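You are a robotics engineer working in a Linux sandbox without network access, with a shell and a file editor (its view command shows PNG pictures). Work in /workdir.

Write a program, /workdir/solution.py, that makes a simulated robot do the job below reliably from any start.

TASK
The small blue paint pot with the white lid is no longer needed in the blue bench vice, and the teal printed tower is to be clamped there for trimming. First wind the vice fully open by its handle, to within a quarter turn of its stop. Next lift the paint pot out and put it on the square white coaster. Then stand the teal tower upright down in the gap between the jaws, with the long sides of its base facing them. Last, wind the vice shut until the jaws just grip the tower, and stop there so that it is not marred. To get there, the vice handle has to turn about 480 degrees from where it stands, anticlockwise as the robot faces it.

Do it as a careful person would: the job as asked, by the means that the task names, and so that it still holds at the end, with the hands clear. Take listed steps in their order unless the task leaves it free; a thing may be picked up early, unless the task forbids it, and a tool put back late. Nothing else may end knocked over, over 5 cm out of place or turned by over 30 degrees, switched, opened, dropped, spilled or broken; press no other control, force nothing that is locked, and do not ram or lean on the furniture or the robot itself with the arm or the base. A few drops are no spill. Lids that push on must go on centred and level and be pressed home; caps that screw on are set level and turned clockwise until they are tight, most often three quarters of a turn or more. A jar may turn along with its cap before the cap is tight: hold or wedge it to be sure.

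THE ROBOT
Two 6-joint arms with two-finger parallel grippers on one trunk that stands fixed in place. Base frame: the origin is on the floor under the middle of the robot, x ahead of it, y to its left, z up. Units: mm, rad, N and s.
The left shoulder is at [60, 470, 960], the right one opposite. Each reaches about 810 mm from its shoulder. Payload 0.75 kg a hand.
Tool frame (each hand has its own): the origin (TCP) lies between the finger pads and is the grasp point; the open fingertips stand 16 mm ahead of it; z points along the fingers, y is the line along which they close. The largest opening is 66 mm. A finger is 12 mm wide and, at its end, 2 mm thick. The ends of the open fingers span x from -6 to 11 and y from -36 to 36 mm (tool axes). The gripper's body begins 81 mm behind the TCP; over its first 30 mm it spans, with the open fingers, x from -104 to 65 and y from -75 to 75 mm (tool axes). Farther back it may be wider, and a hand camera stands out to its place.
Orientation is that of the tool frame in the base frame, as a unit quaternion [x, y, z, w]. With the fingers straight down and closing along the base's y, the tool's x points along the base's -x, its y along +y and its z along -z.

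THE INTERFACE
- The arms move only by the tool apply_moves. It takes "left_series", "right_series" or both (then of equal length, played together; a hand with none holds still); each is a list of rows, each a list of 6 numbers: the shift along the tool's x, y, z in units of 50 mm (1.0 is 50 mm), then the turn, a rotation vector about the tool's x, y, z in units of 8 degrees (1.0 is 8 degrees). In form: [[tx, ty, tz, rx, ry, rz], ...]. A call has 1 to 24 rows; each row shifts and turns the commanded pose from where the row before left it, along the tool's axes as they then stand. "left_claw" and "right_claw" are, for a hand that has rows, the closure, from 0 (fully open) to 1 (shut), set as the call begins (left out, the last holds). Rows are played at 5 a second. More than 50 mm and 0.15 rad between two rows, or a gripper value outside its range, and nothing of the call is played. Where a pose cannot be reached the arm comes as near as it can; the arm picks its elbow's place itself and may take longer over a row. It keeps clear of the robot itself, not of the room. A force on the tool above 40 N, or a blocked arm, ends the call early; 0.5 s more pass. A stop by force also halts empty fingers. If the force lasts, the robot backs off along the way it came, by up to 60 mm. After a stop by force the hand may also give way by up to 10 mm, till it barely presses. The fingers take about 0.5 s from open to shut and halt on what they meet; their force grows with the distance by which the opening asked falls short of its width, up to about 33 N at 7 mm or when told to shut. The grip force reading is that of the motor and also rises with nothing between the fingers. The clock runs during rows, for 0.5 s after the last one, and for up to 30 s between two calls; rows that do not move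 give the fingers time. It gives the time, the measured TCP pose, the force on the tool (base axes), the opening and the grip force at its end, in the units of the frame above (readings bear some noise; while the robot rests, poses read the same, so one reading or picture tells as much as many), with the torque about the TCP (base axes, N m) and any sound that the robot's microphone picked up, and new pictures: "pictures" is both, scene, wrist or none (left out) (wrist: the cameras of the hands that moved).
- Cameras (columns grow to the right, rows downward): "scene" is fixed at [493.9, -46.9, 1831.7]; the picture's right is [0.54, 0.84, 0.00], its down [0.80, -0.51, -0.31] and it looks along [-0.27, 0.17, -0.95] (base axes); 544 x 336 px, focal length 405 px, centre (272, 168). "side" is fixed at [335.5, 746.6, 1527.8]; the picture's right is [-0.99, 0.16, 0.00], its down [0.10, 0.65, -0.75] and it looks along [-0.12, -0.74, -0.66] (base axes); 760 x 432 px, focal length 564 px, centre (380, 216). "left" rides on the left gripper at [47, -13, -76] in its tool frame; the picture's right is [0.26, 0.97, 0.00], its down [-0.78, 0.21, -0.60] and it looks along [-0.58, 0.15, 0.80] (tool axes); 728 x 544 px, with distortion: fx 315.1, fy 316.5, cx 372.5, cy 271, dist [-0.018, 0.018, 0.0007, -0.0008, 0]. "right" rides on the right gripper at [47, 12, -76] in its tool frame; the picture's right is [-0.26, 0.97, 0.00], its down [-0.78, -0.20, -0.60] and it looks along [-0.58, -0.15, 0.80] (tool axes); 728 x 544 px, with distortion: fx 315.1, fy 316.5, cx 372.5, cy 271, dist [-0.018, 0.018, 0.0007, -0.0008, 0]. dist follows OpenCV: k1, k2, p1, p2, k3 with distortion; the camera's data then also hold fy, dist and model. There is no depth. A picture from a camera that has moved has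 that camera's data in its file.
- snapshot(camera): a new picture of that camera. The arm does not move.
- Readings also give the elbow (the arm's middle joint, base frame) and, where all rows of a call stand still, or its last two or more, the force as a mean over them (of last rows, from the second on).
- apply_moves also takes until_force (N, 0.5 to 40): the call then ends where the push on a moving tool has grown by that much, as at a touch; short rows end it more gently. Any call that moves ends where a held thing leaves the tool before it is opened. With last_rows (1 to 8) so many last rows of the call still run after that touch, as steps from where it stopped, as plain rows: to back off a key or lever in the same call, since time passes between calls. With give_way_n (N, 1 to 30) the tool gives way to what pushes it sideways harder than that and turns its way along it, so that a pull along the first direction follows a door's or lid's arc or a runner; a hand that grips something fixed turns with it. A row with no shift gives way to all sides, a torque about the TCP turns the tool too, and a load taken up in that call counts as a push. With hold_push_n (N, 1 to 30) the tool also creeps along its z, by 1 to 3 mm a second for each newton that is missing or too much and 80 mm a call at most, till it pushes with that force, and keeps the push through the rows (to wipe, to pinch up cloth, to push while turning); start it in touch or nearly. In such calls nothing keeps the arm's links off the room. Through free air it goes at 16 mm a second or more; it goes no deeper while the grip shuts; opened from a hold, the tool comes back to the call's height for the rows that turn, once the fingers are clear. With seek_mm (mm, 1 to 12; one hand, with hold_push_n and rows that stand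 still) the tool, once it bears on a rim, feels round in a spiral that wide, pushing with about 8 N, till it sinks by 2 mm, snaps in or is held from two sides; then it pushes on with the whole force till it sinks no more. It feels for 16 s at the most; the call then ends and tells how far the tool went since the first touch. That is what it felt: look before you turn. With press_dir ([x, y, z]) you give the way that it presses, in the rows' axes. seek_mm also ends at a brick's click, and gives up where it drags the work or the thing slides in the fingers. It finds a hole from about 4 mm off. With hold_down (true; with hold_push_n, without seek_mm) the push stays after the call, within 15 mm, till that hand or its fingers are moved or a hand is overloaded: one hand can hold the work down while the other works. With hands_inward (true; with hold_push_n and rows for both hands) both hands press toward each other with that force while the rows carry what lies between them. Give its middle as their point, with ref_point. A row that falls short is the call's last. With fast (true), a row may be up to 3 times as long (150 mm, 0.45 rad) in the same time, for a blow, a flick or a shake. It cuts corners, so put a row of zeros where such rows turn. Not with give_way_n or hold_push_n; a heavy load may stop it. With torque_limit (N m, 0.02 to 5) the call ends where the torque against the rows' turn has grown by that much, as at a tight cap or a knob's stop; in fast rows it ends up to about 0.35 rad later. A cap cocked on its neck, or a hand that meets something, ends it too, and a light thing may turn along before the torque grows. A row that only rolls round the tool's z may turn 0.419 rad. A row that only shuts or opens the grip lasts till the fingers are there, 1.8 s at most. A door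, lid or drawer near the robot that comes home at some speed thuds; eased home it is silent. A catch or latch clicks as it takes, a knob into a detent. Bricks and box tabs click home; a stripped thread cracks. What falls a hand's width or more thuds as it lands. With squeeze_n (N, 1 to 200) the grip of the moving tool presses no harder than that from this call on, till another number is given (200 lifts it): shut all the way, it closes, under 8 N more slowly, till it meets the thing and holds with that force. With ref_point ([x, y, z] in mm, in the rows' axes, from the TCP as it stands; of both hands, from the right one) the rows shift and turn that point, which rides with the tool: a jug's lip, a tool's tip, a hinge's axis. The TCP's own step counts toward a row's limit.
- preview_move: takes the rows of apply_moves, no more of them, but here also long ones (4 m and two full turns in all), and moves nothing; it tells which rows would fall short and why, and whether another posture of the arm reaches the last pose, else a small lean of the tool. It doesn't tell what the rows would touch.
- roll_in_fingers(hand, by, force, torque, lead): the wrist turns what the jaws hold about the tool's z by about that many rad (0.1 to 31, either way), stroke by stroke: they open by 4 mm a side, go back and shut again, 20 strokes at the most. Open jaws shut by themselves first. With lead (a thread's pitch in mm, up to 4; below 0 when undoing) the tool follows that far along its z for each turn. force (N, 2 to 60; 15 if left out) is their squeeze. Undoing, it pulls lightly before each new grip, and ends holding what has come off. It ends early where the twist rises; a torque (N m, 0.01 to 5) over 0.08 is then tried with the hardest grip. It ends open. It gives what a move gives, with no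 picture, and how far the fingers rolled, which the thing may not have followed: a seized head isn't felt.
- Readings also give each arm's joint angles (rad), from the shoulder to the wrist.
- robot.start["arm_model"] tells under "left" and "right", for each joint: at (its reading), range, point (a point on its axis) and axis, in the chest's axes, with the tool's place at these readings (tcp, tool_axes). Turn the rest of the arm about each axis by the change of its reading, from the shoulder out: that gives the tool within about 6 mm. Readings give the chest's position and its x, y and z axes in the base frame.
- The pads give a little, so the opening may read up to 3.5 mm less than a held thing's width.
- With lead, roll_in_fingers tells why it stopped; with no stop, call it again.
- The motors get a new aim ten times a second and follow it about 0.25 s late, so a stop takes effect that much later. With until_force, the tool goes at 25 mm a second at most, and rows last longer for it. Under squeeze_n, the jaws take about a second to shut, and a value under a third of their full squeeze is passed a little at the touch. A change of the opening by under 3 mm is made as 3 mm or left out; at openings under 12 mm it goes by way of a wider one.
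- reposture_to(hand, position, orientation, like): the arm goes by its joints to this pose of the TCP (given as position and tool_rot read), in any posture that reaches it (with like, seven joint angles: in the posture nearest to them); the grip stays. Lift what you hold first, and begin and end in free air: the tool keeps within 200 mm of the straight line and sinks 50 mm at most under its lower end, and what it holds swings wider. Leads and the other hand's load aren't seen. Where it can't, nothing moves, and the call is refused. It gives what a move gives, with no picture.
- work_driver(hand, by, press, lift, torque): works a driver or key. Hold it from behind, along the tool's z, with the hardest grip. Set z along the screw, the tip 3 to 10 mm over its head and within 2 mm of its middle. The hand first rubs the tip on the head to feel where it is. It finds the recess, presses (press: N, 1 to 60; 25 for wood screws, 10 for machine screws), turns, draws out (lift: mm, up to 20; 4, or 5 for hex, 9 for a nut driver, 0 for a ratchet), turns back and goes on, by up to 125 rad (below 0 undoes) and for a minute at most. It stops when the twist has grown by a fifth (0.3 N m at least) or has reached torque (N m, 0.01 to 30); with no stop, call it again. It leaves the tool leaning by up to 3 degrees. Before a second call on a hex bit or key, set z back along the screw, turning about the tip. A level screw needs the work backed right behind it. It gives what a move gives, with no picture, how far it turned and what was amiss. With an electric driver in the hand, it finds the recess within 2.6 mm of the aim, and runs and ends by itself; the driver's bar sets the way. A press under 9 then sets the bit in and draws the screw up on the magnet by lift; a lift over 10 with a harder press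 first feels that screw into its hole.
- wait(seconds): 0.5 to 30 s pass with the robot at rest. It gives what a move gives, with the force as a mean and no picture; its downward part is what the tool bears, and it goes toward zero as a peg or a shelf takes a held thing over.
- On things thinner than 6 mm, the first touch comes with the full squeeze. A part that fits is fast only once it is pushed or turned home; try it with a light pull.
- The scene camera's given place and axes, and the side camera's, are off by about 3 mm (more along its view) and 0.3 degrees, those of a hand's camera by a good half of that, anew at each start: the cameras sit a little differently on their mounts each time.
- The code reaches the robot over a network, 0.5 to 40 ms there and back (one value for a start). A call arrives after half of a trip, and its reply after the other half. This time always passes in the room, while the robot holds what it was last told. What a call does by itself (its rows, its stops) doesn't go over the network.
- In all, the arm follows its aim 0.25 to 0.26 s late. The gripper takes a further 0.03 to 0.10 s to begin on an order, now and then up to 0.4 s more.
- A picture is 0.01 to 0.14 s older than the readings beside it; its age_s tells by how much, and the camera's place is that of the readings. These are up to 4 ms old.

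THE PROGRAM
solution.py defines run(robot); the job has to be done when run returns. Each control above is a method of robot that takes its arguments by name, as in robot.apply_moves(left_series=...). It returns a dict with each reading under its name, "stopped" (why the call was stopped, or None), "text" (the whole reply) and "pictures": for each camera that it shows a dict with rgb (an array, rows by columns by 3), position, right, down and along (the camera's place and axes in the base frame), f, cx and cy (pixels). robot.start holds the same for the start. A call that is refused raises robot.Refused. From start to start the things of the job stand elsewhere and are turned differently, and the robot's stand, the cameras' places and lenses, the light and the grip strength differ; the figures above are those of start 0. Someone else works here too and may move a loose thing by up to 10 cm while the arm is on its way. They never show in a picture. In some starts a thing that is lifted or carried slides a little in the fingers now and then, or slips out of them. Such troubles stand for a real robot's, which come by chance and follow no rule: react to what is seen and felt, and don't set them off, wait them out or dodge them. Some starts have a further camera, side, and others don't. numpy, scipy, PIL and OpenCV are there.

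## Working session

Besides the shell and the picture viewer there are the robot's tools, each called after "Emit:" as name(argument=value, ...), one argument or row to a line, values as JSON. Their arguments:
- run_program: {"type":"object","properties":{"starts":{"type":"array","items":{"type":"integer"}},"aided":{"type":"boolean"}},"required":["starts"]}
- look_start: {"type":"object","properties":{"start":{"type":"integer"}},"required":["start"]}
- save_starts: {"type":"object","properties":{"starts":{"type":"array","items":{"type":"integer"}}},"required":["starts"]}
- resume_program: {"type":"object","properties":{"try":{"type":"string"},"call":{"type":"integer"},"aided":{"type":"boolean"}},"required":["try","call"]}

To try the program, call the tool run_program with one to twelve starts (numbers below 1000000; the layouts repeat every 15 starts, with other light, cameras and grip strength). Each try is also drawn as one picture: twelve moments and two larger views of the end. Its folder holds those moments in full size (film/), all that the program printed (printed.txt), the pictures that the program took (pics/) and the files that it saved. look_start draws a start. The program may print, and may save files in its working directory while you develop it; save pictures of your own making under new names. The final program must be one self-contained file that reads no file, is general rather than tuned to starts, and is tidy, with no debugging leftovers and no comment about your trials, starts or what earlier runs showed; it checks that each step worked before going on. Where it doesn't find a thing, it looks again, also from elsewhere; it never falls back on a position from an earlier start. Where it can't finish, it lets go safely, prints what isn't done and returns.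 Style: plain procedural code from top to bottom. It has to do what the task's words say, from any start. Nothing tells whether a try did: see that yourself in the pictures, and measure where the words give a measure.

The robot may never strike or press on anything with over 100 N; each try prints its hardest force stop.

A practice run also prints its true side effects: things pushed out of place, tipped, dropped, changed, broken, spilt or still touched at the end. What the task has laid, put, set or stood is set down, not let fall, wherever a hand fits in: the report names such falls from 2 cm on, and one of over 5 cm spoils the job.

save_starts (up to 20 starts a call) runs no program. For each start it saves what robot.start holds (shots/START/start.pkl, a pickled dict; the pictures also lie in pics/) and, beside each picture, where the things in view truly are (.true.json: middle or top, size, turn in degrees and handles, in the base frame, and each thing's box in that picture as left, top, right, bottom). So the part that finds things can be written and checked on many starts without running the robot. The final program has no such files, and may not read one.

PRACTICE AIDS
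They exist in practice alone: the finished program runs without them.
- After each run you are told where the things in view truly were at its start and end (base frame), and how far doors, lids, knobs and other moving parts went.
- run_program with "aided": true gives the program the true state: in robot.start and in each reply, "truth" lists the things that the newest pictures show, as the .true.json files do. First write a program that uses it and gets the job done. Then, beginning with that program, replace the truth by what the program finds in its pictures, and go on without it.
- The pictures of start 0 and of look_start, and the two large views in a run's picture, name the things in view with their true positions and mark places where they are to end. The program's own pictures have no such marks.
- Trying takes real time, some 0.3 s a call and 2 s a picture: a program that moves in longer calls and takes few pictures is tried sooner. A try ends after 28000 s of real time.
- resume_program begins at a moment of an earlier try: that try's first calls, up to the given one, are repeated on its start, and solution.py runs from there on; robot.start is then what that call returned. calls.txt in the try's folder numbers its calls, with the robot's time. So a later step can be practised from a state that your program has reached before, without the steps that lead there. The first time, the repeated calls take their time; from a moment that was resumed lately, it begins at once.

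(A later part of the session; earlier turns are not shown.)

```bash
cd /workdir && ls && wc -l src/*.py dev/*.py && cat build.py && cat src/a_shapes.py
```

```text
all.txt
build.py
crops.py
dev
kin.py
mont.py
pics
runs
sheet.py
shots
solution.py
src
start0
truth.py
v
  171 src/a_shapes.py
  332 src/b_vision.py
  215 src/c_arms.py
  107 src/d_plans.py
  127 src/e_looking.py
   55 src/f_crank.py
   72 src/g_carry.py
   63 dev/ba.py
   78 dev/base.py
   24 dev/e1.py
   27 dev/e2.py
   18 dev/e3.py
   18 dev/fric.py
   27 dev/kinfit.py
   24 dev/show.py
   10 dev/t1.py
   19 dev/t10.py
   14 dev/t11.py
   13 dev/t12.py
   23 dev/t2.py
   22 dev/t3.py
   16 dev/t4.py
   18 dev/t5.py
   18 dev/t6.py
   15 dev/t7.py
   20 dev/t8.py
   17 dev/t9.py
   56 dev/tail.py
   30 dev/vice0.py
  132 dev/vis0.py
   22 dev/x1.py
   14 dev/x2.py
   20 dev/x3.py
   27 dev/x4.py
 1864 total
import sys,glob,base64,re
src=''.join(open(f).read() for f in sorted(glob.glob('src/[a-y]_*.py')))
if sys.argv[1]=='final':
    out=''.join(l for l in src.splitlines(True) if not re.match(r'\s*(note|checkpoint|tr)\(',l))
else:
    out=src+open('dev/tail.py').read()
    if len(sys.argv)>2: out+='\nSTATE=%r\n'%base64.b64encode(open(sys.argv[2],'rb').read())
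    if sys.argv[1]!='dev': out+='\n'+open(sys.argv[1]).read()
open('solution.py','w').write(out);compile(out,'s','exec');print(out.count('\n'),'lines')
"""Open the bench vice, put the paint pot on the coaster and clamp the tower in the vice.

Poses are 4 x 4 matrices in mm; angles are in degrees. Unless a name says otherwise, poses are in
the bench frame: its origin lies on the bench top under the middle of the fixed jaw's face, x runs
along the spindle away from the handle, and z is up. Things are found by fitting their shapes to
the pictures, and each sight of the vice also corrects the readings of the arm that took it.
"""
import itertools

import cv2
import numpy as np
from scipy.spatial import ConvexHull, cKDTree
from scipy.spatial.transform import Rotation

HANDS = ("left", "right")
TO_OPEN = 480.0         # turn of the handle from where it stands to its stop
OPEN_GAP = 42.0         # between the jaws at the stop
FEED = 6.0 / 360        # travel of the jaw for a degree of the handle
SPINDLE_Z, GAP_FLOOR, JAW_TOP = 58.0, 68.0, 114.5
CRANK_ARM, KNOB_X = 60.0, -167.0
POT_RADIUS, POT_HALF = 20.0, 31.7
TOWER_BASE, TOWER_HALF = 22.0, 39.0
COASTER_TOP = 6.0


# ---------------------------------------------------------------- geometry

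def frame(shift=(0, 0, 0), turn=(0, 0, 0)):
    pose = np.eye(4)
    pose[:3, :3] = cv2.Rodrigues(np.radians(np.array(turn, float)))[0]
    pose[:3, 3] = shift
    return pose


def inverse(pose):
    return np.linalg.inv(pose)


def carry(pose, points):
    return points @ np.swapaxes(pose[..., :3, :3], -1, -2) + pose[..., None, :3, 3]


def nudged(pose, change):
    """The pose shifted and turned about its own origin, along the outer axes."""
    moved = frame(turn=change[3:6]) @ pose
    moved[:3, 3] = pose[:3, 3] + change[:3]
    return moved


def shifted(pose, shift):
    return frame(shift) @ pose


def difference(pose, origin):
    """The change for which nudged(origin, change) is the pose."""
    turn = Rotation.from_matrix(pose[:3, :3] @ origin[:3, :3].T).as_rotvec(degrees=True)
    return np.r_[pose[:3, 3] - origin[:3, 3], turn]


def slopes(function, x, step=0.01):
    value = function(x)
    return value, np.array([(function(x + d) - value) / step for d in np.eye(len(x)) * step]).T


def lean_of(pose):
    return np.degrees(np.arccos(np.clip(pose[2, 2], -1, 1)))


# ---------------------------------------------------------------- shapes

def block(x0, x1, half, z0, z1, bevel=0.0):
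    middle = np.array([(x0 + x1) / 2, 0, (z0 + z1) / 2])
    size = np.array([(x1 - x0) / 2, half, (z1 - z0) / 2])
    signs = np.array(list(itertools.product((-1, 1), repeat=3)))
    return np.unique(np.vstack([middle + signs * (size - bevel * (1 - e)) for e in np.eye(3)]), axis=0)


def lathe(profile, axis=2, at=(0, 0, 0), sides=24):
    a = np.arange(sides) * 2 * np.pi / sides
    rings = [np.c_[r * np.cos(a), r * np.sin(a), np.full(sides, h)] for r, h in profile]
    return np.roll(np.vstack(rings), axis - 2, axis=1) + at


def rounded(x0, x1, half, radius, levels):
    corners = [(x1 - radius, half - radius), (x0 + radius, half - radius),
               (x0 + radius, radius - half), (x1 - radius, radius - half)]
    return np.array([(x + (radius - inset) * np.cos(a), y + (radius - inset) * np.sin(a), z)
                     for inset, z in levels for quarter, (x, y) in enumerate(corners)
                     for a in (quarter + np.linspace(0, 1, 5)) * np.pi / 2])


def solid(colour, corners, step=2.5):
    """A convex part: its faces, and points along its edges with the two faces that meet there."""
    hull = ConvexHull(corners)
    normals, rows = hull.equations[:, :3], []
    for i, neighbours in enumerate(hull.neighbors):
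        for k, j in enumerate(neighbours):
            if j > i and normals[i] @ normals[j] < 0.9995:
                a, b = corners[np.delete(hull.simplices[i], k)]
                length = np.linalg.norm(b - a)
                count = max(1, round(length / step))
                rows += [np.r_[a + (b - a) * (m + 0.5) / count, (b - a) / length, normals[i], normals[j],
                               length / count] for m in range(count)]
    rows = np.array(rows)
    return dict(colour=colour, corners=corners, faces=np.unique(hull.equations.round(4), axis=0),
                at=rows[:, :3], along=rows[:, 3:6], one=rows[:, 6:9], other=rows[:, 9:12], length=rows[:, 12],
                sharp=(rows[:, 6:9] * rows[:, 9:12]).sum(1) < 0.8)


SHAPES = {
    "vice": [solid("blue", block(3.7, 32.3, 49.8, 69, JAW_TOP, 5.2)),
             solid("blue", block(4.2, 114.2, 31.6, 15.6, 69.7, 7)),
             solid("blue", rounded(-35, 103.3, 54.5, 25, [(0, 0), (0, 11), (5, 16.2)])),
             solid("steel", block(0.2, 3.6, 49.8, 70, JAW_TOP)),
             solid("steel", block(42, 104.3, 25, 70, 82.5)),
             solid("steel", block(-27.5, -4, 78.2, 0, 2)),
             solid("steel", block(72, 95.5, 78.2, 0, 2))],
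    "jaw": [solid("blue", block(-71, -45.3, 49.8, 69, JAW_TOP, 5.2)),
            solid("blue", block(-76, -46, 30, 25, 69.8, 5.2)),
            solid("steel", block(-45.3, -OPEN_GAP, 49.8, 70, JAW_TOP)),
            solid("steel", block(-55, 20, 16.4, 38.4, GAP_FLOOR))],
    "crank": [solid("steel", lathe([(10, -156.3), (10, -70)], 0)),
              solid("steel", lathe([(5, -CRANK_ARM), (5, CRANK_ARM)], 1, (-146.2, 0, 0), 16)),
              solid("steel", lathe([(8 * np.sin(a), CRANK_ARM + 8 * np.cos(a)) for a in np.linspace(0.15, 3, 9)],
                                   1, (-146.2, 0, 0), 16)),
              solid("black", lathe([(8.9, -191.7), (8.9, -142)], 0, (0, -CRANK_ARM, 0)))],
    "pot": [solid("paint", lathe([(17.8, -POT_HALF), (20.2, -28.8), (20.2, 9)])),
            solid("white", lathe([(20.2, 9), (20.2, 14.4), (17.2, 18.8)])),
            solid("white", lathe([(19.7, 18.8), (19.7, POT_HALF)]))],
    "tower": [solid("teal", block(-6, 6, 21, -37, 38.6)),
              solid("teal", block(-TOWER_BASE / 2, TOWER_BASE / 2, 25, -TOWER_HALF, -37))],
    "coaster": [solid("white", rounded(-47.5, 47.5, 47.5, 10, [(0, -COASTER_TOP), (0, 0)]))],
}
VICE = ("vice", "jaw", "crank")

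# Sections of a finger: z, then its spans in x and, from the face of its tip, in y (tool axes).
FINGER = [(16, (-6, 11), (0, 3)), (-20, (-16, 23), (3, 22)), (-50, (-27, 35), (7, 28)), (-80, (-26, 26), (7, 28))]
# Spans in x, y and z of the gripper's rail, its two camera mounts and the wrist.
BODY = [((-38, 38), (-76, 76), (-105, -80)), ((-108, -38), (-27, 27), (-138, -94)),
        ((38, 65), (-30, 30), (-111, -80)), ((-38, 38), (-38, 38), (-230, -105))]


def finger_points(opening, levels):
    table = np.array([(z, *xs, *ys) for z, xs, ys in FINGER[::-1]], float)
    x0, x1, y0, y1 = [np.interp(levels, table[:, 0], table[:, k]) for k in range(1, 5)]
    return np.vstack([np.c_[x, y + opening / 2, levels] for x in (x0, (x0 + x1) / 2, x1) for y in (y0, y1)])


def hand_points(opening):
    finger = finger_points(opening, np.arange(16, -81, -8.0))
    body = [list(itertools.product(*[np.linspace(a, b, 2 + (b - a) // 30) for a, b in box])) for box in BODY]
    return np.vstack([finger, finger * [1, -1, 1]] + body)


def vice_poses(wound):
    """Poses of the vice's parts with the handle wound in so far from its open stop."""
    return {"vice": np.eye(4), "jaw": frame((wound * FEED, 0, 0)),
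            "crank": frame((wound * FEED, 0, SPINDLE_Z), (wound, 0, 0))}


def knob_at(wound):
    return (vice_poses(wound)["crank"] @ [KNOB_X, -CRANK_ARM, 0, 1])[:3]


def distance_to(name, pose, points):
    local = (points - pose[:3, 3]) @ pose[:3, :3]
    gaps = []
    for part in SHAPES[name]:
        outside = np.maximum(part["corners"].min(0) - local, local - part["corners"].max(0))
        gaps.append(np.linalg.norm(np.maximum(outside, 0), axis=-1) + np.minimum(outside.max(-1), 0))
    return np.min(gaps, axis=0)
```

```bash
cd /workdir && cat src/b_vision.py
```

```text
# ---------------------------------------------------------------- pictures

def ramp(value, low, high):
    return np.clip((value - low) / (high - low), 0, 1)


def make_view(picture):
    """An undistorted picture with its lens, its camera's given pose and a map for each colour."""
    lens = np.array([[picture["f"], 0, picture["cx"]], [0, picture.get("fy", picture["f"]), picture["cy"]], [0, 0, 1.0]])
    rgb = np.ascontiguousarray(picture["rgb"], np.uint8)
    hidden = np.zeros(rgb.shape[:2], np.uint8)
    if "dist" in picture:
        rgb = cv2.undistort(rgb, lens, np.array(picture["dist"], float))
        hidden = 1 - cv2.undistort(hidden + 1, lens, np.array(picture["dist"], float))
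    lens[:2, 2] -= 0.5
    given = frame(picture["position"])
    given[:3, :3] = Rotation.from_matrix(np.c_[picture["right"], picture["down"], picture["along"]]).as_matrix()
    smooth = cv2.GaussianBlur(rgb.astype(np.float32) / 255, (0, 0), 0.7)
    hue, saturation, value = cv2.split(cv2.cvtColor(smooth, cv2.COLOR_RGB2HSV))
    lit = ramp(value * saturation, 0.02, 0.06)
    blue = ramp(abs(hue - 230), 38, 24) * lit
    wood = (abs(hue - 32) < 14) & (saturation > 0.25) & (value > 0.4)
    wood_saturation, wood_value = [np.median(m[wood]) if wood.sum() > 500 else usual
                                   for m, usual in ((saturation, 0.5), (value, 0.8))]
    colours = {"blue": blue * ramp(saturation, 0.12, 0.38),
               "paint": blue * ramp(saturation, 0.58, 0.72) * ramp(value, 0.2, 0.35),
               "teal": ramp(abs(hue - 175), 35, 20) * lit * ramp(saturation, 0.15, 0.45),
               "white": ramp(saturation / wood_saturation, 0.65, 0.35) * ramp(value / wood_value, 0.55, 0.75)}
    return dict(lens=lens, given=given, rgb=rgb, tone=np.sqrt(smooth), colours=colours, hidden=hidden,
                dark=(value < 0.36) & (value * saturation < np.where(abs(hue - 205) < 45, 0.3 * value, 0.11)))


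def hide_fingers(view, tool, opening):
    to_camera = inverse(view["given"]) @ tool
    for side, levels in itertools.product((-1, 1), ([16, -20], [-20, -50, -70])):
        points = carry(to_camera, finger_points(opening, np.array(levels, float)) * [1, side, 1])
        points[:, 2] = np.maximum(points[:, 2], 5)
        cv2.fillConvexPoly(view["hidden"], cv2.convexHull(project(view, points).astype(np.int32)), 1)
    near = cv2.dilate(view["hidden"], np.ones((25, 25), np.uint8))
    view["hidden"] = cv2.dilate(near & view["dark"], np.ones((5, 5), np.uint8))


def project(view, points):
    return points[:, :2] / points[:, 2:] * np.diag(view["lens"])[:2] + view["lens"][:2, 2]


def rays_at(view, pixels):
    return np.c_[(pixels - view["lens"][:2, 2]) / np.diag(view["lens"])[:2], np.ones(len(pixels))]


def pick(image, pixels):
    pixels = pixels.astype(np.float32)
    return cv2.remap(image, pixels[..., 0], pixels[..., 1], cv2.INTER_LINEAR, borderMode=cv2.BORDER_REPLICATE)


def depths(part, pose, rays):
    """How deep each of the camera's rays goes before it meets the part."""
    normals = part["faces"][:, :3] @ pose[:3, :3].T
    towards = rays @ normals.T
    crossing = (normals @ pose[:3, 3] - part["faces"][:, 3]) / np.where(abs(towards) < 1e-9, 1e-9, towards)
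    enter = np.where(towards < 0, crossing, -np.inf).max(1)
    leave = np.where(towards >= 0, crossing, np.inf).min(1)
    return np.where((enter < leave) & (leave > 0), enter, np.inf)


def visible_edges(view, poses, names):
    """Points on the edges of the named things that no thing hides; poses are in the camera's frame."""
    columns = []
    for name in names:
        pose = poses[name]
        for part in SHAPES[name]:
            sight = part["at"] + pose[:3, 3] @ pose[:3, :3]
            one, other = [(sight * part[face]).sum(1) < 0 for face in ("one", "other")]
            points = carry(pose, part["at"])
            k = np.flatnonzero(((one != other) | (one & part["sharp"])) & (points[:, 2] > 20))
            pixels = project(view, points[k])
            along = project(view, points[k] + part["along"][k] @ pose[:3, :3].T) - pixels
            outward = project(view, points[k] + 0.1 * (part["one"] + part["other"])[k] @ pose[:3, :3].T) - pixels
            scale = np.linalg.norm(along, axis=1) + 1e-9
            normal = np.c_[-along[:, 1], along[:, 0]] / scale[:, None]
            columns.append(dict(name=np.full(len(k), name), colour=np.full(len(k), part["colour"]), at=part["at"][k],
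                                pixel=pixels, depth=points[k, 2], rim=(one != other)[k],
                                normal=normal * np.where((normal * outward).sum(1) < 0, -1, 1)[:, None],
                                weight=np.minimum(scale * part["length"][k] / 3, 1.5)))
    edges = {key: np.concatenate([c[key] for c in columns]) for key in columns[0]}
    parts = [(part, pose) for name, pose in poses.items() for part in SHAPES[name]]
    rays = rays_at(view, edges["pixel"])
    keep = np.min([depths(part, pose, rays) for part, pose in parts], axis=0) > edges["depth"] - 0.7
    keep &= ((edges["pixel"] > 4) & (edges["pixel"] < np.array(view["hidden"].shape[::-1]) - 5)).all(1)
    keep[keep] = view["hidden"][tuple(edges["pixel"][keep, ::-1].astype(int).T)] == 0
    edges = {key: value[keep] for key, value in edges.items()}
    rays = rays_at(view, edges["pixel"] + 2.5 * edges["normal"])
    behind = np.array([depths(part, pose, rays) for part, pose in parts])
    colours = np.array([part["colour"] for part, _ in parts])
    edges["beyond"] = np.where(np.isinf(behind.min(0)), "", colours[behind.argmin(0)])
    return edges


def match_edges(view, edges, reach):
    """For each edge point, how far along its normal the picture has such an edge, and how clearly."""
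    if len(edges["at"]) == 0:
        return np.zeros(0), np.zeros(0)
    steps = np.arange(-reach - 1, reach + 1.01, 0.5)
    pixels = edges["pixel"][:, None] + steps[:, None] * edges["normal"][:, None]
    tone = pick(view["tone"], pixels)
    contrast = np.linalg.norm(tone[:, 4:] - tone[:, :-4], axis=2) / 0.12
    contrast = 0.6 * contrast / np.sqrt(1 + contrast ** 2 / 2)
    score, keyed = contrast, np.zeros(len(contrast), bool)
    for key, members in (("blue", ("blue", "paint")), ("teal", ("teal",)), ("white", ("white",))):
        sign = (np.isin(edges["colour"], members) * 1.0 - np.isin(edges["beyond"], members)) * edges["rim"] * ~keyed
        if sign.any():
            colour = pick(view["colours"][key], pixels)
            fall = np.maximum((colour[:, :-4] - colour[:, 4:]) * sign[:, None] / 0.25, 0)
            agreed = contrast * np.minimum(0.15 + fall, 1) * 1.5 + 0.05 * np.minimum(fall, 2)
            score = np.where(sign[:, None] != 0, agreed, score)
            keyed |= sign != 0
    steps = steps[2:-2]
    score = (score + 1e-6) * (pick(view["hidden"], pixels[:, 2:-2]) == 0)
    before, middle, after = score[:, :-2], score[:, 1:-1], score[:, 2:]
    peak = (middle >= before) & (middle > after) & (before > 0) & (after > 0)
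    best = np.arange(len(score)), (middle * peak * np.exp(-(steps[1:-1] / reach) ** 2)).argmax(1)
    bend = np.minimum(before[best] - 2 * middle[best] + after[best], -1e-6)
    offset = steps[1:-1][best[1]] + 0.25 * (before[best] - after[best]) / bend * peak[best]
    return offset, np.clip(middle[best] - 0.08, 0, 1) * peak[best]


def support(view, poses, names):
    """How much of the things' outline is in sight, and what share of that the picture bears out."""
    edges = visible_edges(view, poses, names)
    offset, clearness = match_edges(view, edges, 2.5)
    weight = edges["weight"] * edges["rim"] * (edges["beyond"] != edges["colour"])
    return weight.sum(), (weight * np.minimum(clearness / 0.3, 1) * (abs(offset) < 1.6)).sum() / (weight.sum() + 1e-6)


def fit(views, names, place, x, spread, reaches, expected=None):
    """Adjust x till the edges of the things at place(x, view) lie on those in the pictures.

    Returns x and the information that the pictures alone give about it.
    """
    x = np.array(x, float)
    expected = np.zeros(len(x)) if expected is None else np.array(expected, float)
    prior = inverse(spread) if np.ndim(spread) == 2 else np.diag(1.0 / np.square(spread))
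    information = np.zeros_like(prior)
    for reach in reaches:
        sets = [visible_edges(view, place(x, view), names) for view in views]
        matches = [match_edges(view, edges, reach) for view, edges in zip(views, sets)]
        weight = np.concatenate([edges["weight"] * clearness for edges, (_, clearness) in zip(sets, matches)])
        if weight.sum() < 3:
            break

        def misses(trial):
            out = []
            for view, edges, (offset, _) in zip(views, sets, matches):
                poses, points = place(trial, view), np.zeros_like(edges["at"])
                for name in names:
                    points[edges["name"] == name] = carry(poses[name], edges["at"][edges["name"] == name])
                out.append(((project(view, points) - edges["pixel"]) * edges["normal"]).sum(1) - offset)
            return np.concatenate(out)

        miss, jacobian = slopes(misses, x)
        for tightness in (0.6, 0.36, 0.24, 0.18):
            scale = max(0.6, reach * tightness)
            trust = weight / (1 + (miss / scale) ** 2) ** 2 / (10 * scale ** 2)
            information = jacobian.T @ (jacobian * trust[:, None])
            step = -np.linalg.solve(information + prior, jacobian.T @ (trust * miss) + prior @ (x - expected))
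            x, miss = x + step, miss + jacobian @ step
    return x, information


def evidence_of(view):
    """For each colour, 1 where the picture has it, -1 where it has another and 0 where it cannot tell."""
    shown = 1 - np.maximum(view["hidden"], view["dark"] * 0.7)
    evidence = {key: 2 * colour - 1 for key, colour in view["colours"].items()}
    evidence["paint"] = np.maximum(evidence["paint"], view["colours"]["white"] - 1)
    evidence["teal"] = np.maximum(evidence["teal"], -0.6)
    return {key: (value * shown).astype(np.float32) for key, value in evidence.items()}


def best_cover(view, evidence, poses, reach):
    """The shift in the picture at which the things cover most of their colours, its score and their area."""
    parts = [(part["colour"], carry(pose, part["corners"])) for name, pose in poses.items() for part in SHAPES[name]]
    if min(points[:, 2].min() for _, points in parts) < 15:
        return np.zeros(2), -np.inf, 1
    outlines = [(colour, project(view, points)) for colour, points in sorted(parts, key=lambda p: -p[1][:, 2].mean())]
    pixels = np.vstack([outline for colour, outline in outlines if colour in evidence])
    low = np.floor(np.maximum(pixels.min(0), -reach)).astype(int)
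    size = np.ceil(np.minimum(pixels.max(0), np.array(view["hidden"].shape[::-1]) + reach)).astype(int) + 1 - low
    if size.min() < 2:
        return np.zeros(2), -np.inf, 1
    keys = [key for key in evidence if any(colour == key for colour, _ in outlines)]
    labels = np.zeros(size[::-1], np.uint8)
    for colour, outline in outlines:
        hull = cv2.convexHull(np.round((outline - low) * 8).astype(np.int32))
        cv2.fillConvexPoly(labels, hull, keys.index(colour) + 1 if colour in keys else 0, shift=3)
    window = np.float32([[1, 0, reach - low[0]], [0, 1, reach - low[1]]])
    scores = sum(cv2.matchTemplate(cv2.warpAffine(evidence[key], window, tuple(map(int, size + 2 * reach))),
                                   np.float32(labels == k + 1), cv2.TM_CCORR) for k, key in enumerate(keys))
    _, score, _, place = cv2.minMaxLoc(scores)
    return np.array(place, float) - reach, score, max(1, (labels > 0).sum())


def blobs(view, colour, least):
    """Middles and areas of the picture's patches of a colour, the largest first."""
    mask = np.uint8((view["colours"][colour] > 0.5) & (view["hidden"] == 0))
    mask = cv2.morphologyEx(mask, cv2.MORPH_CLOSE, np.ones((3, 3), np.uint8))
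    _, _, stats, middles = cv2.connectedComponentsWithStats(mask)
    return [(middles[k], stats[k, 4]) for k in 1 + np.argsort(-stats[1:, 4]) if stats[k, 4] >= least]


def at_height(view, camera, pixel, height):
    """Where the ray through a pixel comes down to this height; far off if it does not."""
    ray = camera[:3, :3] @ rays_at(view, np.array([pixel]))[0]
    return camera[:3, 3] + ray * max(camera[2, 3] - height, 1) / max(-ray[2], 0.02)


def place_by_colour(view, camera, evidence, poses_at, stance, pixel, reach):
    """Stand a thing at its stance's height on the ray through a pixel and slide it onto its colours."""
    pose = stance.copy()
    pose[:3, 3] = at_height(view, camera, pixel, stance[2, 3])
    shift, score, area = best_cover(view, evidence, poses_at(inverse(camera) @ pose), reach)
    pose[:3, 3] = at_height(view, camera, pixel + shift, stance[2, 3])
    return score, score / area, pose


# ---------------------------------------------------------------- finding the vice

def vice_in(bench, wound):
    """Poses of the vice's parts in the frame in which the bench has this pose."""
    return {name: bench @ pose for name, pose in vice_poses(wound).items()}


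def find_bench(views):
    """The bench frame in the base frame, from the fixed cameras, and how well they bear it out."""
    middle, guesses = frame((20, 0, 60)), []
    for view in views:
        evidence = {"blue": evidence_of(view)["blue"]}
        for pixel, _ in blobs(view, "blue", 300)[:4]:
            tried = [place_by_colour(view, view["given"], evidence, lambda p: vice_in(p @ inverse(middle), TO_OPEN),
                                     frame((0, 0, height), (0, 0, yaw)), pixel, 16)
                     for height in range(760, 1081, 40) for yaw in range(-60, 61, 10)]
            guesses += [(share, pose @ inverse(middle)) for _, share, pose in sorted(tried, key=lambda t: -t[0])[:2]]
    best = (None, 0)
    for _, guess in sorted(guesses, key=lambda g: -g[0])[:6]:
        def place(x, view):
            k = 4 + 6 * [v is view for v in views].index(True)
            bench = nudged(guess, np.r_[x[:3], 0, 0, x[3]])
            return vice_in(inverse(nudged(view["given"], x[k:k + 6])) @ bench, TO_OPEN)

        spread = [30, 30, 40, 10] + [3, 3, 4, 0.3, 0.3, 0.3] * len(views)
        x, _ = fit(views, ("vice", "jaw"), place, np.zeros(len(spread)), spread, (10, 8, 6, 4, 3, 2.5, 2))
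        shares = [share * min(1, seen / 60) for seen, share in (support(v, place(x, v), ("vice", "jaw")) for v in views)]
        if np.mean(shares) > best[1]:
            best = (nudged(guess, np.r_[x[:3], 0, 0, x[3]]), np.mean(shares))
    return best


def find_wound(views, cameras, others, about, within):
    """How far the handle is wound in, taken to lie within so many degrees of a value."""
    def poses_for(wound, view):
        camera = cameras[[v is view for v in views].index(True)]
        return {name: inverse(camera) @ pose for name, pose in {**vice_poses(wound), **others}.items()}

    def backing(wound):
        return sum(seen * (share - 0.35) for seen, share in (support(v, poses_for(wound, v), ("crank",)) for v in views))

    guess = max(np.arange(about - within, about + within + 1, 3.0), key=backing)
    x, _ = fit(views, ("crank",), lambda x, view: poses_for(x[0], view), [guess], [5], (4, 3, 2), [guess])
    return x[0], backing(x[0])


# ---------------------------------------------------------------- finding loose things

def stances_of(name):
    """The ways a thing can come to rest, as poses with the height of its origin."""
    def stance(height, yaw, tilt):
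        return frame((0, 0, height), (0, 0, yaw)) @ frame(turn=(0, tilt, 0))

    if name == "coaster":
        return [stance(COASTER_TOP, yaw, 0) for yaw in range(0, 90, 10)]
    if name == "tower":
        return ([stance(floor + TOWER_HALF, yaw, 0) for floor in (0, GAP_FLOOR) for yaw in range(0, 180, 12)]
                + [stance(8, yaw, 94.5) for yaw in range(0, 360, 15)]
                + [stance(22.5, yaw, 93.8) @ frame(turn=(0, 0, 90)) for yaw in range(0, 360, 15)]
                + [stance(JAW_TOP + 8, yaw, 90) for yaw in range(0, 360, 20)])
    return ([stance(floor + POT_HALF, 0, tilt) for floor in (3, GAP_FLOOR) for tilt in (0, 180)]
            + [stance(floor + POT_RADIUS, yaw, 90) for floor in (0, GAP_FLOOR) for yaw in range(0, 360, 20)]
            + [stance(height, yaw, tilt) for height, tilt in ((118, 25), (128, 50), (133, 72), (135, 95))
               for yaw in range(0, 360, 30)])


def refine(views, name, guess, others, spread, reaches=(10, 7, 5, 3, 2.5)):
    """Fit a thing near a guess. Returns its pose, how much of it is in sight and the share borne out."""
    def place(x, view):
        return {key: inverse(view["camera"]) @ pose for key, pose in {**others, name: guess @ frame(x[:3], x[3:])}.items()}

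    x, _ = fit(views, (name,), place, np.zeros(6), spread, reaches)
    seen, share = np.array([support(view, place(x, view), (name,)) for view in views]).T
    return guess @ frame(x[:3], x[3:]), seen.sum(), seen @ share / (seen.sum() + 1e-6)


def freedom(name, pose):
    """How far a resting thing's pose may differ from a guess, along and about its own axes."""
    if name == "pot":
        return [10, 10, 10, 12, 12, 0.01]
    up = abs(pose[2, :3])
    on_bench = pose[2, 3] < TOWER_HALF + 10
    return np.r_[12 - (9 if on_bench else 4) * up, (1.0 if on_bench else 6) + 14 * up]


def search(view, name, others):
    """Look for a thing anywhere on the bench near the vice. Returns its pose or None."""
    colour = SHAPES[name][0]["colour"]
    evidence = {key: value for key, value in evidence_of(view).items() if key in [p["colour"] for p in SHAPES[name]]}
    guesses = []
    for pixel, area in blobs(view, colour, 25)[:12]:
        spot = at_height(view, view["camera"], pixel, 40)
        pixels_per_mm = view["lens"][0, 0] / np.linalg.norm(spot - view["camera"][:3, 3])
        if not (-160 < spot[0] < 330 and abs(spot[1]) < 440) or area < (2500 if name == "coaster" else 150) * pixels_per_mm ** 2:
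            continue
        tried = [place_by_colour(view, view["camera"], evidence, lambda p: {name: p}, stance, pixel,
                                 int(4 + 22 * pixels_per_mm)) for stance in stances_of(name)]
        tried = [t for t in tried if t[2][2, 3] < 60 or distance_to("vice", np.eye(4), t[2][:3, 3]) < 50]
        guesses += [t for t in sorted(tried, key=lambda t: -t[0])[:4] if t[1] > 0.2]
    best, best_score = None, 0
    for _, _, guess in sorted(guesses, key=lambda g: -g[1])[:8]:
        pose, seen, share = refine([view], name, guess, others, freedom(name, guess))
        _, cover, area = best_cover(view, evidence, {name: inverse(view["camera"]) @ pose}, 1)
        if seen > 12 and share > 0.55 and cover > 0.25 * area and share * cover > best_score:
            best, best_score = pose, share * cover
    return best
```

```bash
cd /workdir && cat src/c_arms.py src/d_plans.py
```

```text
# ---------------------------------------------------------------- arms
# An arm's joints are its swing, the pitch of its upper arm, the bend of its elbow and the roll, pitch and roll
# of its wrist. Its errors are the six joints' offsets, its camera's shift and the bench's shift and yaw.

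WRIST_TO_TOOL = Rotation.from_euler("y", 90, degrees=True)
ERROR_SPREAD = np.array([1.5, 1.5, 1.5, 3, 3, 3, 1.7, 1.7, 1.7, 8, 8, 12, 0.7])
ERROR_DRIFT = np.array([0.06, 0.06, 0.06, 0.12, 0.12, 0.12, 0, 0, 0, 0, 0, 0, 0])
VIEW_SPREAD = np.array([0.7, 0.7, 0.7, 0.2, 0.2, 0.2])
FRICTION_LAG = np.array([0.1, 0.8, 0.55, 0.25, 0.25, 0.25])


def euler(axes, angles):
    return Rotation.from_euler(axes, np.stack(angles, axis=-1), degrees=True)


def wrist_joints(swing, pitch, tool_axes):
    return (euler("ZY", [swing, pitch]).inv() * Rotation.from_matrix(tool_axes) * WRIST_TO_TOOL.inv()).as_euler("XYX", True)


def make_arm(start, hand):
    model = start["arm_model"][hand]
    used = [k for k, (low, high) in enumerate(model["range"]) if high > low]
    chest = frame(start["chest position"])
    chest[:3, :3] = np.transpose(start["chest axes"])
    shoulder, elbow, wrist, tcp = carry(chest, np.array([model["point"][used[k]] for k in (1, 2, 4)] + [model["tcp"]]))
    links = np.array([elbow - shoulder, wrist - elbow, tcp - wrist])
    lengths = np.linalg.norm(links, axis=1)
    swing = np.arctan2(wrist[1] - shoulder[1], wrist[0] - shoulder[0])
    ahead, across = np.array([np.cos(swing), np.sin(swing), 0]), np.array([-np.sin(swing), np.cos(swing), 0])
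    upper, fore = np.degrees(np.arctan2(-links[:2, 2], links[:2] @ ahead))
    tool_axes = chest[:3, :3] @ np.transpose(model["tool_axes"])
    joints = np.r_[np.degrees(swing), upper, fore - upper, wrist_joints(np.degrees(swing), fore, tool_axes)]
    axes = np.array(model["axis"])[used] @ chest[:3, :3].T
    signs = np.sign((axes * [(0, 0, 1), across, across, links[1], np.cross(links[1], links[2]), links[2]]).sum(1))
    zeros = joints - signs * np.degrees(model["at"])[used]
    low, high = np.sort(zeros + signs * np.degrees(model["range"])[used].T, axis=0)
    low[2], low[4] = 10, 12     # keep off a straight elbow and a straight wrist
    return dict(hand=hand, shoulder=shoulder, lengths=lengths, used=used, signs=signs, zeros=zeros, low=low, high=high,
                errors=np.zeros(13), doubt=np.diag(ERROR_SPREAD ** 2), lead=np.zeros(6), held=None)


def forward(arm, joints):
    """The tool's pose and the elbow's place in the base frame, for one or many sets of joints."""
    swing, pitch, bend, *wrist = np.transpose(joints)
    fore = euler("ZY", [swing, pitch + bend])
    tool = fore * euler("XYX", wrist) * WRIST_TO_TOOL
    elbow = arm["shoulder"] + euler("ZY", [swing, pitch]).apply([arm["lengths"][0], 0, 0])
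    pose = np.broadcast_to(np.eye(4), np.shape(swing) + (4, 4)).copy()
    pose[..., :3, :3] = tool.as_matrix()
    pose[..., :3, 3] = elbow + fore.apply([arm["lengths"][1], 0, 0]) + tool.apply([0, 0, arm["lengths"][2]])
    return pose, elbow


def bench_for(job, errors):
    return nudged(job["bench"], np.r_[errors[9:12], 0, 0, errors[12]])


def joints_for(job, arm, poses):
    """The joint readings at which the tool truly has these poses."""
    poses = bench_for(job, arm["errors"]) @ poses
    upper, fore, hand = arm["lengths"]
    x, y, z = np.transpose(poses[..., :3, 3] - hand * poses[..., :3, 2] - arm["shoulder"])
    bend = np.arccos(np.clip((x * x + y * y + z * z - upper ** 2 - fore ** 2) / (2 * upper * fore), -1, 1))
    pitch = -np.arctan2(z, np.hypot(x, y)) - np.arctan2(fore * np.sin(bend), upper + fore * np.cos(bend))
    swing, pitch, bend = np.degrees([np.arctan2(y, x), pitch, bend])
    wrist = wrist_joints(swing, pitch + bend, poses[..., :3, :3])
    return np.concatenate([np.stack([swing, pitch, bend], axis=-1), wrist], axis=-1) - arm["errors"][:6]


def tool_at(job, arm, joints, errors=None):
    """Where the tool truly is at these joint readings."""
    errors = arm["errors"] if errors is None else errors
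    return inverse(bench_for(job, errors)) @ forward(arm, joints + errors[:6])[0]


def slack(arm, joints):
    """How far the joints are from their limits."""
    bend = joints[..., 2] + arm["errors"][2] - arm["low"][2]
    return np.minimum(np.minimum(joints - arm["low"], arm["high"] - joints).min(-1), bend)


def take_reading(job, reply):
    job["reply"] = reply
    for hand, arm in job["arms"].items():
        arm["joints"] = arm["zeros"] + arm["signs"] * np.degrees(reply[hand + "_joint angles"])[arm["used"]]
        arm["read"] = frame(reply[hand + "_position"])
        arm["read"][:3, :3] = Rotation.from_quat(reply[hand + "_tool_rot"]).as_matrix()
        arm["opening"] = reply[hand + "_gripper_width"]


def tool_of(job, arm):
    return tool_at(job, arm, arm["joints"])


# ---------------------------------------------------------------- room to move

def room_for(job, points, without=()):
    """The least distance from each set of points to the bench and to the things on it."""
    x, y, z = np.moveaxis(points, -1, 0)
    clutter = np.maximum(z - 50, np.minimum(170 - x, 370 - abs(y)))
    tall = np.maximum(z - 220, np.maximum(130 - x, 310 - abs(y)))
    gaps = [np.maximum(np.minimum(z, np.minimum(clutter, tall)), -90 - x), z + 30]
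    gaps += [distance_to(name, pose, points) for name, pose in {**vice_poses(job["wound"]), **job["things"]}.items()
             if name not in without]
    return np.min(gaps, axis=(0, -1))


def outline_of(job, arm, joints):
    """Points on the hand, its load and the forearm's middle line, for each set of joints."""
    tools = tool_at(job, arm, joints)
    points = hand_points(66 if arm["held"] is None else arm["opening"])
    if arm["held"] is not None:
        points = np.vstack([points] + [carry(arm["grip"], part["corners"][::3]) for part in SHAPES[arm["held"]]])
    elbow = carry(inverse(job["bench"]), forward(arm, joints)[1][..., None, :])
    wrist = carry(tools, np.array([[0, 0, -arm["lengths"][2]]]))
    return np.concatenate([carry(tools, points)] + [wrist + t * (elbow - wrist) for t in (0.25, 0.5, 0.75, 1)], axis=-2)


def room_along(job, arm, path):
    """The room that the arm has at each set of joints, from the things and from the other arm."""
    other = next(a for a in job["arms"].values() if a is not arm)
    points = outline_of(job, arm, path)
    apart = cKDTree(outline_of(job, other, other["joints"])).query(points[:, ::3])[0].min(1) - 45
    return np.minimum(room_for(job, points), apart)


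# ---------------------------------------------------------------- moving

def call(job, arm, rows, claw=None, **options):
    if claw is not None:
        options[arm["hand"] + "_claw"] = float(claw)
    reply = job["robot"].apply_moves(**{arm["hand"] + "_series": np.array(rows, float).tolist()}, **options)
    take_reading(job, reply)
    return reply


def set_fingers(job, arm, opening, **options):
    call(job, arm, np.zeros((7, 6)), claw=1 - opening / 66, **options)


def drive(job, arm, path, anew=True, **options):
    """Take the arm through the sets of joints, aiming ahead by its friction. Returns whether it got through."""
    if anew:
        arm["goal"] = arm["joints"]
        arm["aim"] = forward(arm, arm["joints"] + arm["lead"])[0]
    rows = []
    for joints in path:
        arm["lead"] = np.clip(arm["lead"] + 4 * (joints - arm["goal"]), -FRICTION_LAG, FRICTION_LAG)
        arm["goal"] = joints
        aim = forward(arm, joints + arm["lead"])[0]
        change = difference(aim, arm["aim"])
        for _ in range(count := int(max(np.linalg.norm(change[:3]) / 48, np.linalg.norm(change[3:]) / 8.4)) + 1):
            rows.append((change.reshape(2, 3) / count @ arm["aim"][:3, :3] / [[50], [8]]).ravel())
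            arm["aim"] = nudged(arm["aim"], change / count)
    for first in range(0, len(rows), 24):
        reply = call(job, arm, rows[first:first + 24], **options)
        if reply["stopped"] or "out of reach" in reply["text"]:
            arm["lead"] = np.zeros(6)
            return False
    return True


def eased(length, step):
    """Shares of a way that is covered in steps no longer than this, gently at both ends."""
    return (1 - np.cos(np.linspace(0, np.pi, int(np.pi / 2 * length / step) + 2)[1:])) / 2


def straight(job, arm, pose, step=15, **options):
    """Move the tool straight to a pose, as far as it is in reach."""
    now = tool_of(job, arm)
    change = difference(pose, now)
    shares = eased(max(np.linalg.norm(change[:3]), 4 * np.linalg.norm(change[3:])), step)
    path = joints_for(job, arm, np.array([nudged(now, share * change) for share in shares]))
    in_reach = np.minimum.accumulate(slack(arm, path)) > min(0, slack(arm, arm["joints"]) - 1)
    return drive(job, arm, path[in_reach], **options) and in_reach.all()


def settle(job, arm, pose, within=1.2):
    """Work off what is left between the tool and a pose close by. Returns the distance that remains."""
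    for _ in range(5):
        miss = difference(pose, tool_of(job, arm))
        if np.linalg.norm(miss[:3]) < within and np.linalg.norm(miss[3:]) < within:
            break
        straight(job, arm, pose, 3)
    return np.linalg.norm(pose[:3, 3] - tool_of(job, arm)[:3, 3])


def travel(job, arm, joints):
    """Take the arm to a set of joints, in an arc that is as high as it needs to keep clear."""
    start, options = arm["joints"], []
    length = np.linalg.norm(np.diff(forward(arm, np.linspace(start, joints, 6))[0][:, :3, 3], axis=0), axis=1).sum()
    for lift in (0, 6, 12, 20, 30):
        shares = eased(max(length + 12 * lift, 5 * abs(joints - start).max()), 45 if arm["held"] is None else 32)
        path = start + np.outer(shares, joints - start)
        path[:, 1] = np.maximum(path[:, 1] - lift * np.sqrt(abs(np.sin(np.pi * shares))), arm["low"][1] + 3)
        room = room_along(job, arm, np.vstack([start, path]))
        wanted = np.minimum(40, np.minimum(room[0] + 150 * shares, room[-1] + 150 * (1 - shares))) - 8
        options.append((max(0, (wanted - room[1:]).max()), lift, path))
        if options[-1][0] == 0:
            break
    return drive(job, arm, min(options, key=lambda option: option[:2])[2])


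def pointing(position, yaw, tilt):
    """A tool pose: straight down, then tilted outward along a heading."""
    return frame(position, (0, 0, yaw)) @ frame(turn=(0, 180 - tilt, 0))


def park(job, arm):
    """Fold the arm up near its shoulder, high and out of the cameras' way."""
    side = np.sign(arm["shoulder"][1])
    pose = pointing(arm["shoulder"] + [190, -70 * side, 210], -20 * side, 20)
    travel(job, arm, joints_for(job, arm, inverse(job["bench"]) @ pose))


# ---------------------------------------------------------------- choosing grips and places

STAND_OFF = 70.0        # the hand comes in along its fingers from this far back
LIFT = 62.0             # a thing is lifted and lowered straight over this height


def grips_on(name):
    """Tool poses in a thing's own frame, and what each costs over the best kind of grip."""
    if name == "pot":
        ways = itertools.product((-8, 2, 24), range(0, 360, 15), range(-90, 131, 10))
        grips = [(pointing((0, 0, height), yaw, tilt) @ frame((0, 0, -3)),
                  (height > 10) * 2 + (tilt < 0) * 2 + (height > 10 and tilt > 90) * 10)
                 for height, yaw, tilt in ways if abs(tilt) >= 30 or height > 10]
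    else:
        ways = itertools.product(range(0, 360, 90), range(-90, 91, 5))
        grips = [(pointing((0, 0, TOWER_HALF - 10), yaw, 0) @ frame((10 * np.sign(tilt) * (yaw % 180 > 0), 0, 0), (0, -tilt, 0)),
                  (yaw % 180 > 0) + (tilt < 0) * 3 + abs(tilt - 35) / 20) for yaw, tilt in ways if yaw % 180 == 0 or abs(tilt) > 25]
    return [np.array(column, float) for column in zip(*grips)]


def ways_at(tools):
    """Each tool pose with those on the straight ways to and from it."""
    return np.stack([tools, tools @ frame((0, 0, -STAND_OFF / 2)), tools @ frame((0, 0, -STAND_OFF)),
                     shifted(tools, (0, 0, LIFT))], axis=1)


def reach_cost(job, arm, tools):
    joints = joints_for(job, arm, ways_at(tools).reshape(-1, 4, 4)).reshape(len(tools), -1, 6)
    free = slack(arm, joints).min(1)
    smooth = np.ptp(joints, axis=1).max(1) < 50
    return np.where((free > 4) & smooth, np.maximum(0, 20 - free) / 3, np.inf)


def room_cost(job, tools, name):
    room = room_for(job, carry(ways_at(tools)[:, :3], hand_points(66)).reshape(len(tools), -1, 3), [name])
    return np.where(room > 2, np.maximum(0, 10 - room) * 1.2, np.inf) + np.maximum(0, tools[:, 2, 2] + 0.6) * 5


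def best_place(job, arm, name, grips, grip_costs, places, place_costs):
    """The cheapest pair of a grip and a place for one arm: cost, grip and place."""
    g, p = [index.ravel() for index in np.meshgrid(np.arange(len(grips)), np.arange(len(places)))]
    tools = places[p] @ grips[g]
    p, g, tools = [array[tools[:, 2, 2] < 0] for array in (p, g, tools)]
    best = (np.inf, None, None)
    if len(tools):
        costs = grip_costs[g] + place_costs[p] + reach_cost(job, arm, tools)
        for batch in np.array_split(np.argsort(costs), len(costs) // 60 + 1)[:30]:
            if costs[batch[0]] >= best[0]:
                break
            costs[batch] += room_cost(job, tools[batch], name)
            k = batch[costs[batch].argmin()]
            if costs[k] < best[0]:
                best = (costs[k], grips[g[k]], places[p[k]])
    return best


def best_move(job, name, pose, places, place_costs):
    """The cheapest way to take a thing from a pose to one of the places: cost, arm, grip and place."""
    grips, kinds = grips_on(name)
    kinds[(pose @ grips)[:, 2, 2] > 0] = np.inf
    best = (np.inf, None, None, None)
    for arm in job["arms"].values():
        costs = kinds + reach_cost(job, arm, pose @ grips)
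        usable = costs < best[0]
        if usable.any():
            costs[usable] += room_cost(job, pose @ grips[usable], name)
            usable = costs < min(best[0], costs.min() + 12)
            cost, grip, place = best_place(job, arm, name, grips[usable], costs[usable], places, place_costs)
            if cost < best[0]:
                best = (cost, arm, grip, place)
    return best


def spun(name, pose):
    """All the poses in which a thing looks as it does in this one."""
    return [pose @ frame(turn=(0, 0, yaw)) for yaw in range(0, 360, 15 if name == "pot" else 180)]


def goal_places(job, name):
    if name == "pot":
        places = spun(name, frame(job["things"]["coaster"][:3, 3] + [0, 0, POT_HALF]))
    else:
        places = spun(name, frame((-TOWER_BASE / 2 - 8, 0, GAP_FLOOR + TOWER_HALF)))
    return np.array(places), np.zeros(len(places))


def resting_places(job, name):
    """Free spots on the bench where a thing can wait for a new grip, and what the move on from each costs."""
    others = {key: pose for key, pose in all_but(job, name).items() if key not in ("jaw", "crank")}
    spots = [np.array([x, y, 0.0]) for x in (30, 80) for y in range(-280, 281, 40)]
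    spots = [spot for spot in spots if min(distance_to(key, pose, spot) for key, pose in others.items()) > 42]
    goals, places, costs = goal_places(job, name), [], []
    for side in (-1, 1):
        near = sorted((spot for spot in spots if spot[1] * side > 0), key=lambda spot: np.hypot(*(spot[:2] - [30, 200 * side])))
        for spot in near[:1]:
            if name == "pot":
                rests = [frame(spot + [0, 0, POT_HALF])]
                rests += [frame(spot + [0, 0, POT_RADIUS], (0, 0, yaw)) @ frame(turn=(0, 90, 0)) for yaw in range(60, 301, 20)]
            else:
                rests = [frame(spot + [0, 0, TOWER_HALF], (0, 0, yaw)) for yaw in range(0, 180, 30)]
            for rest in rests:
                onward = best_move(job, name, rest, *goals)[0]
                places += spun(name, rest)
                costs += [min(onward, 40)] * len(spun(name, rest))
    return np.array(places), np.array(costs)
```

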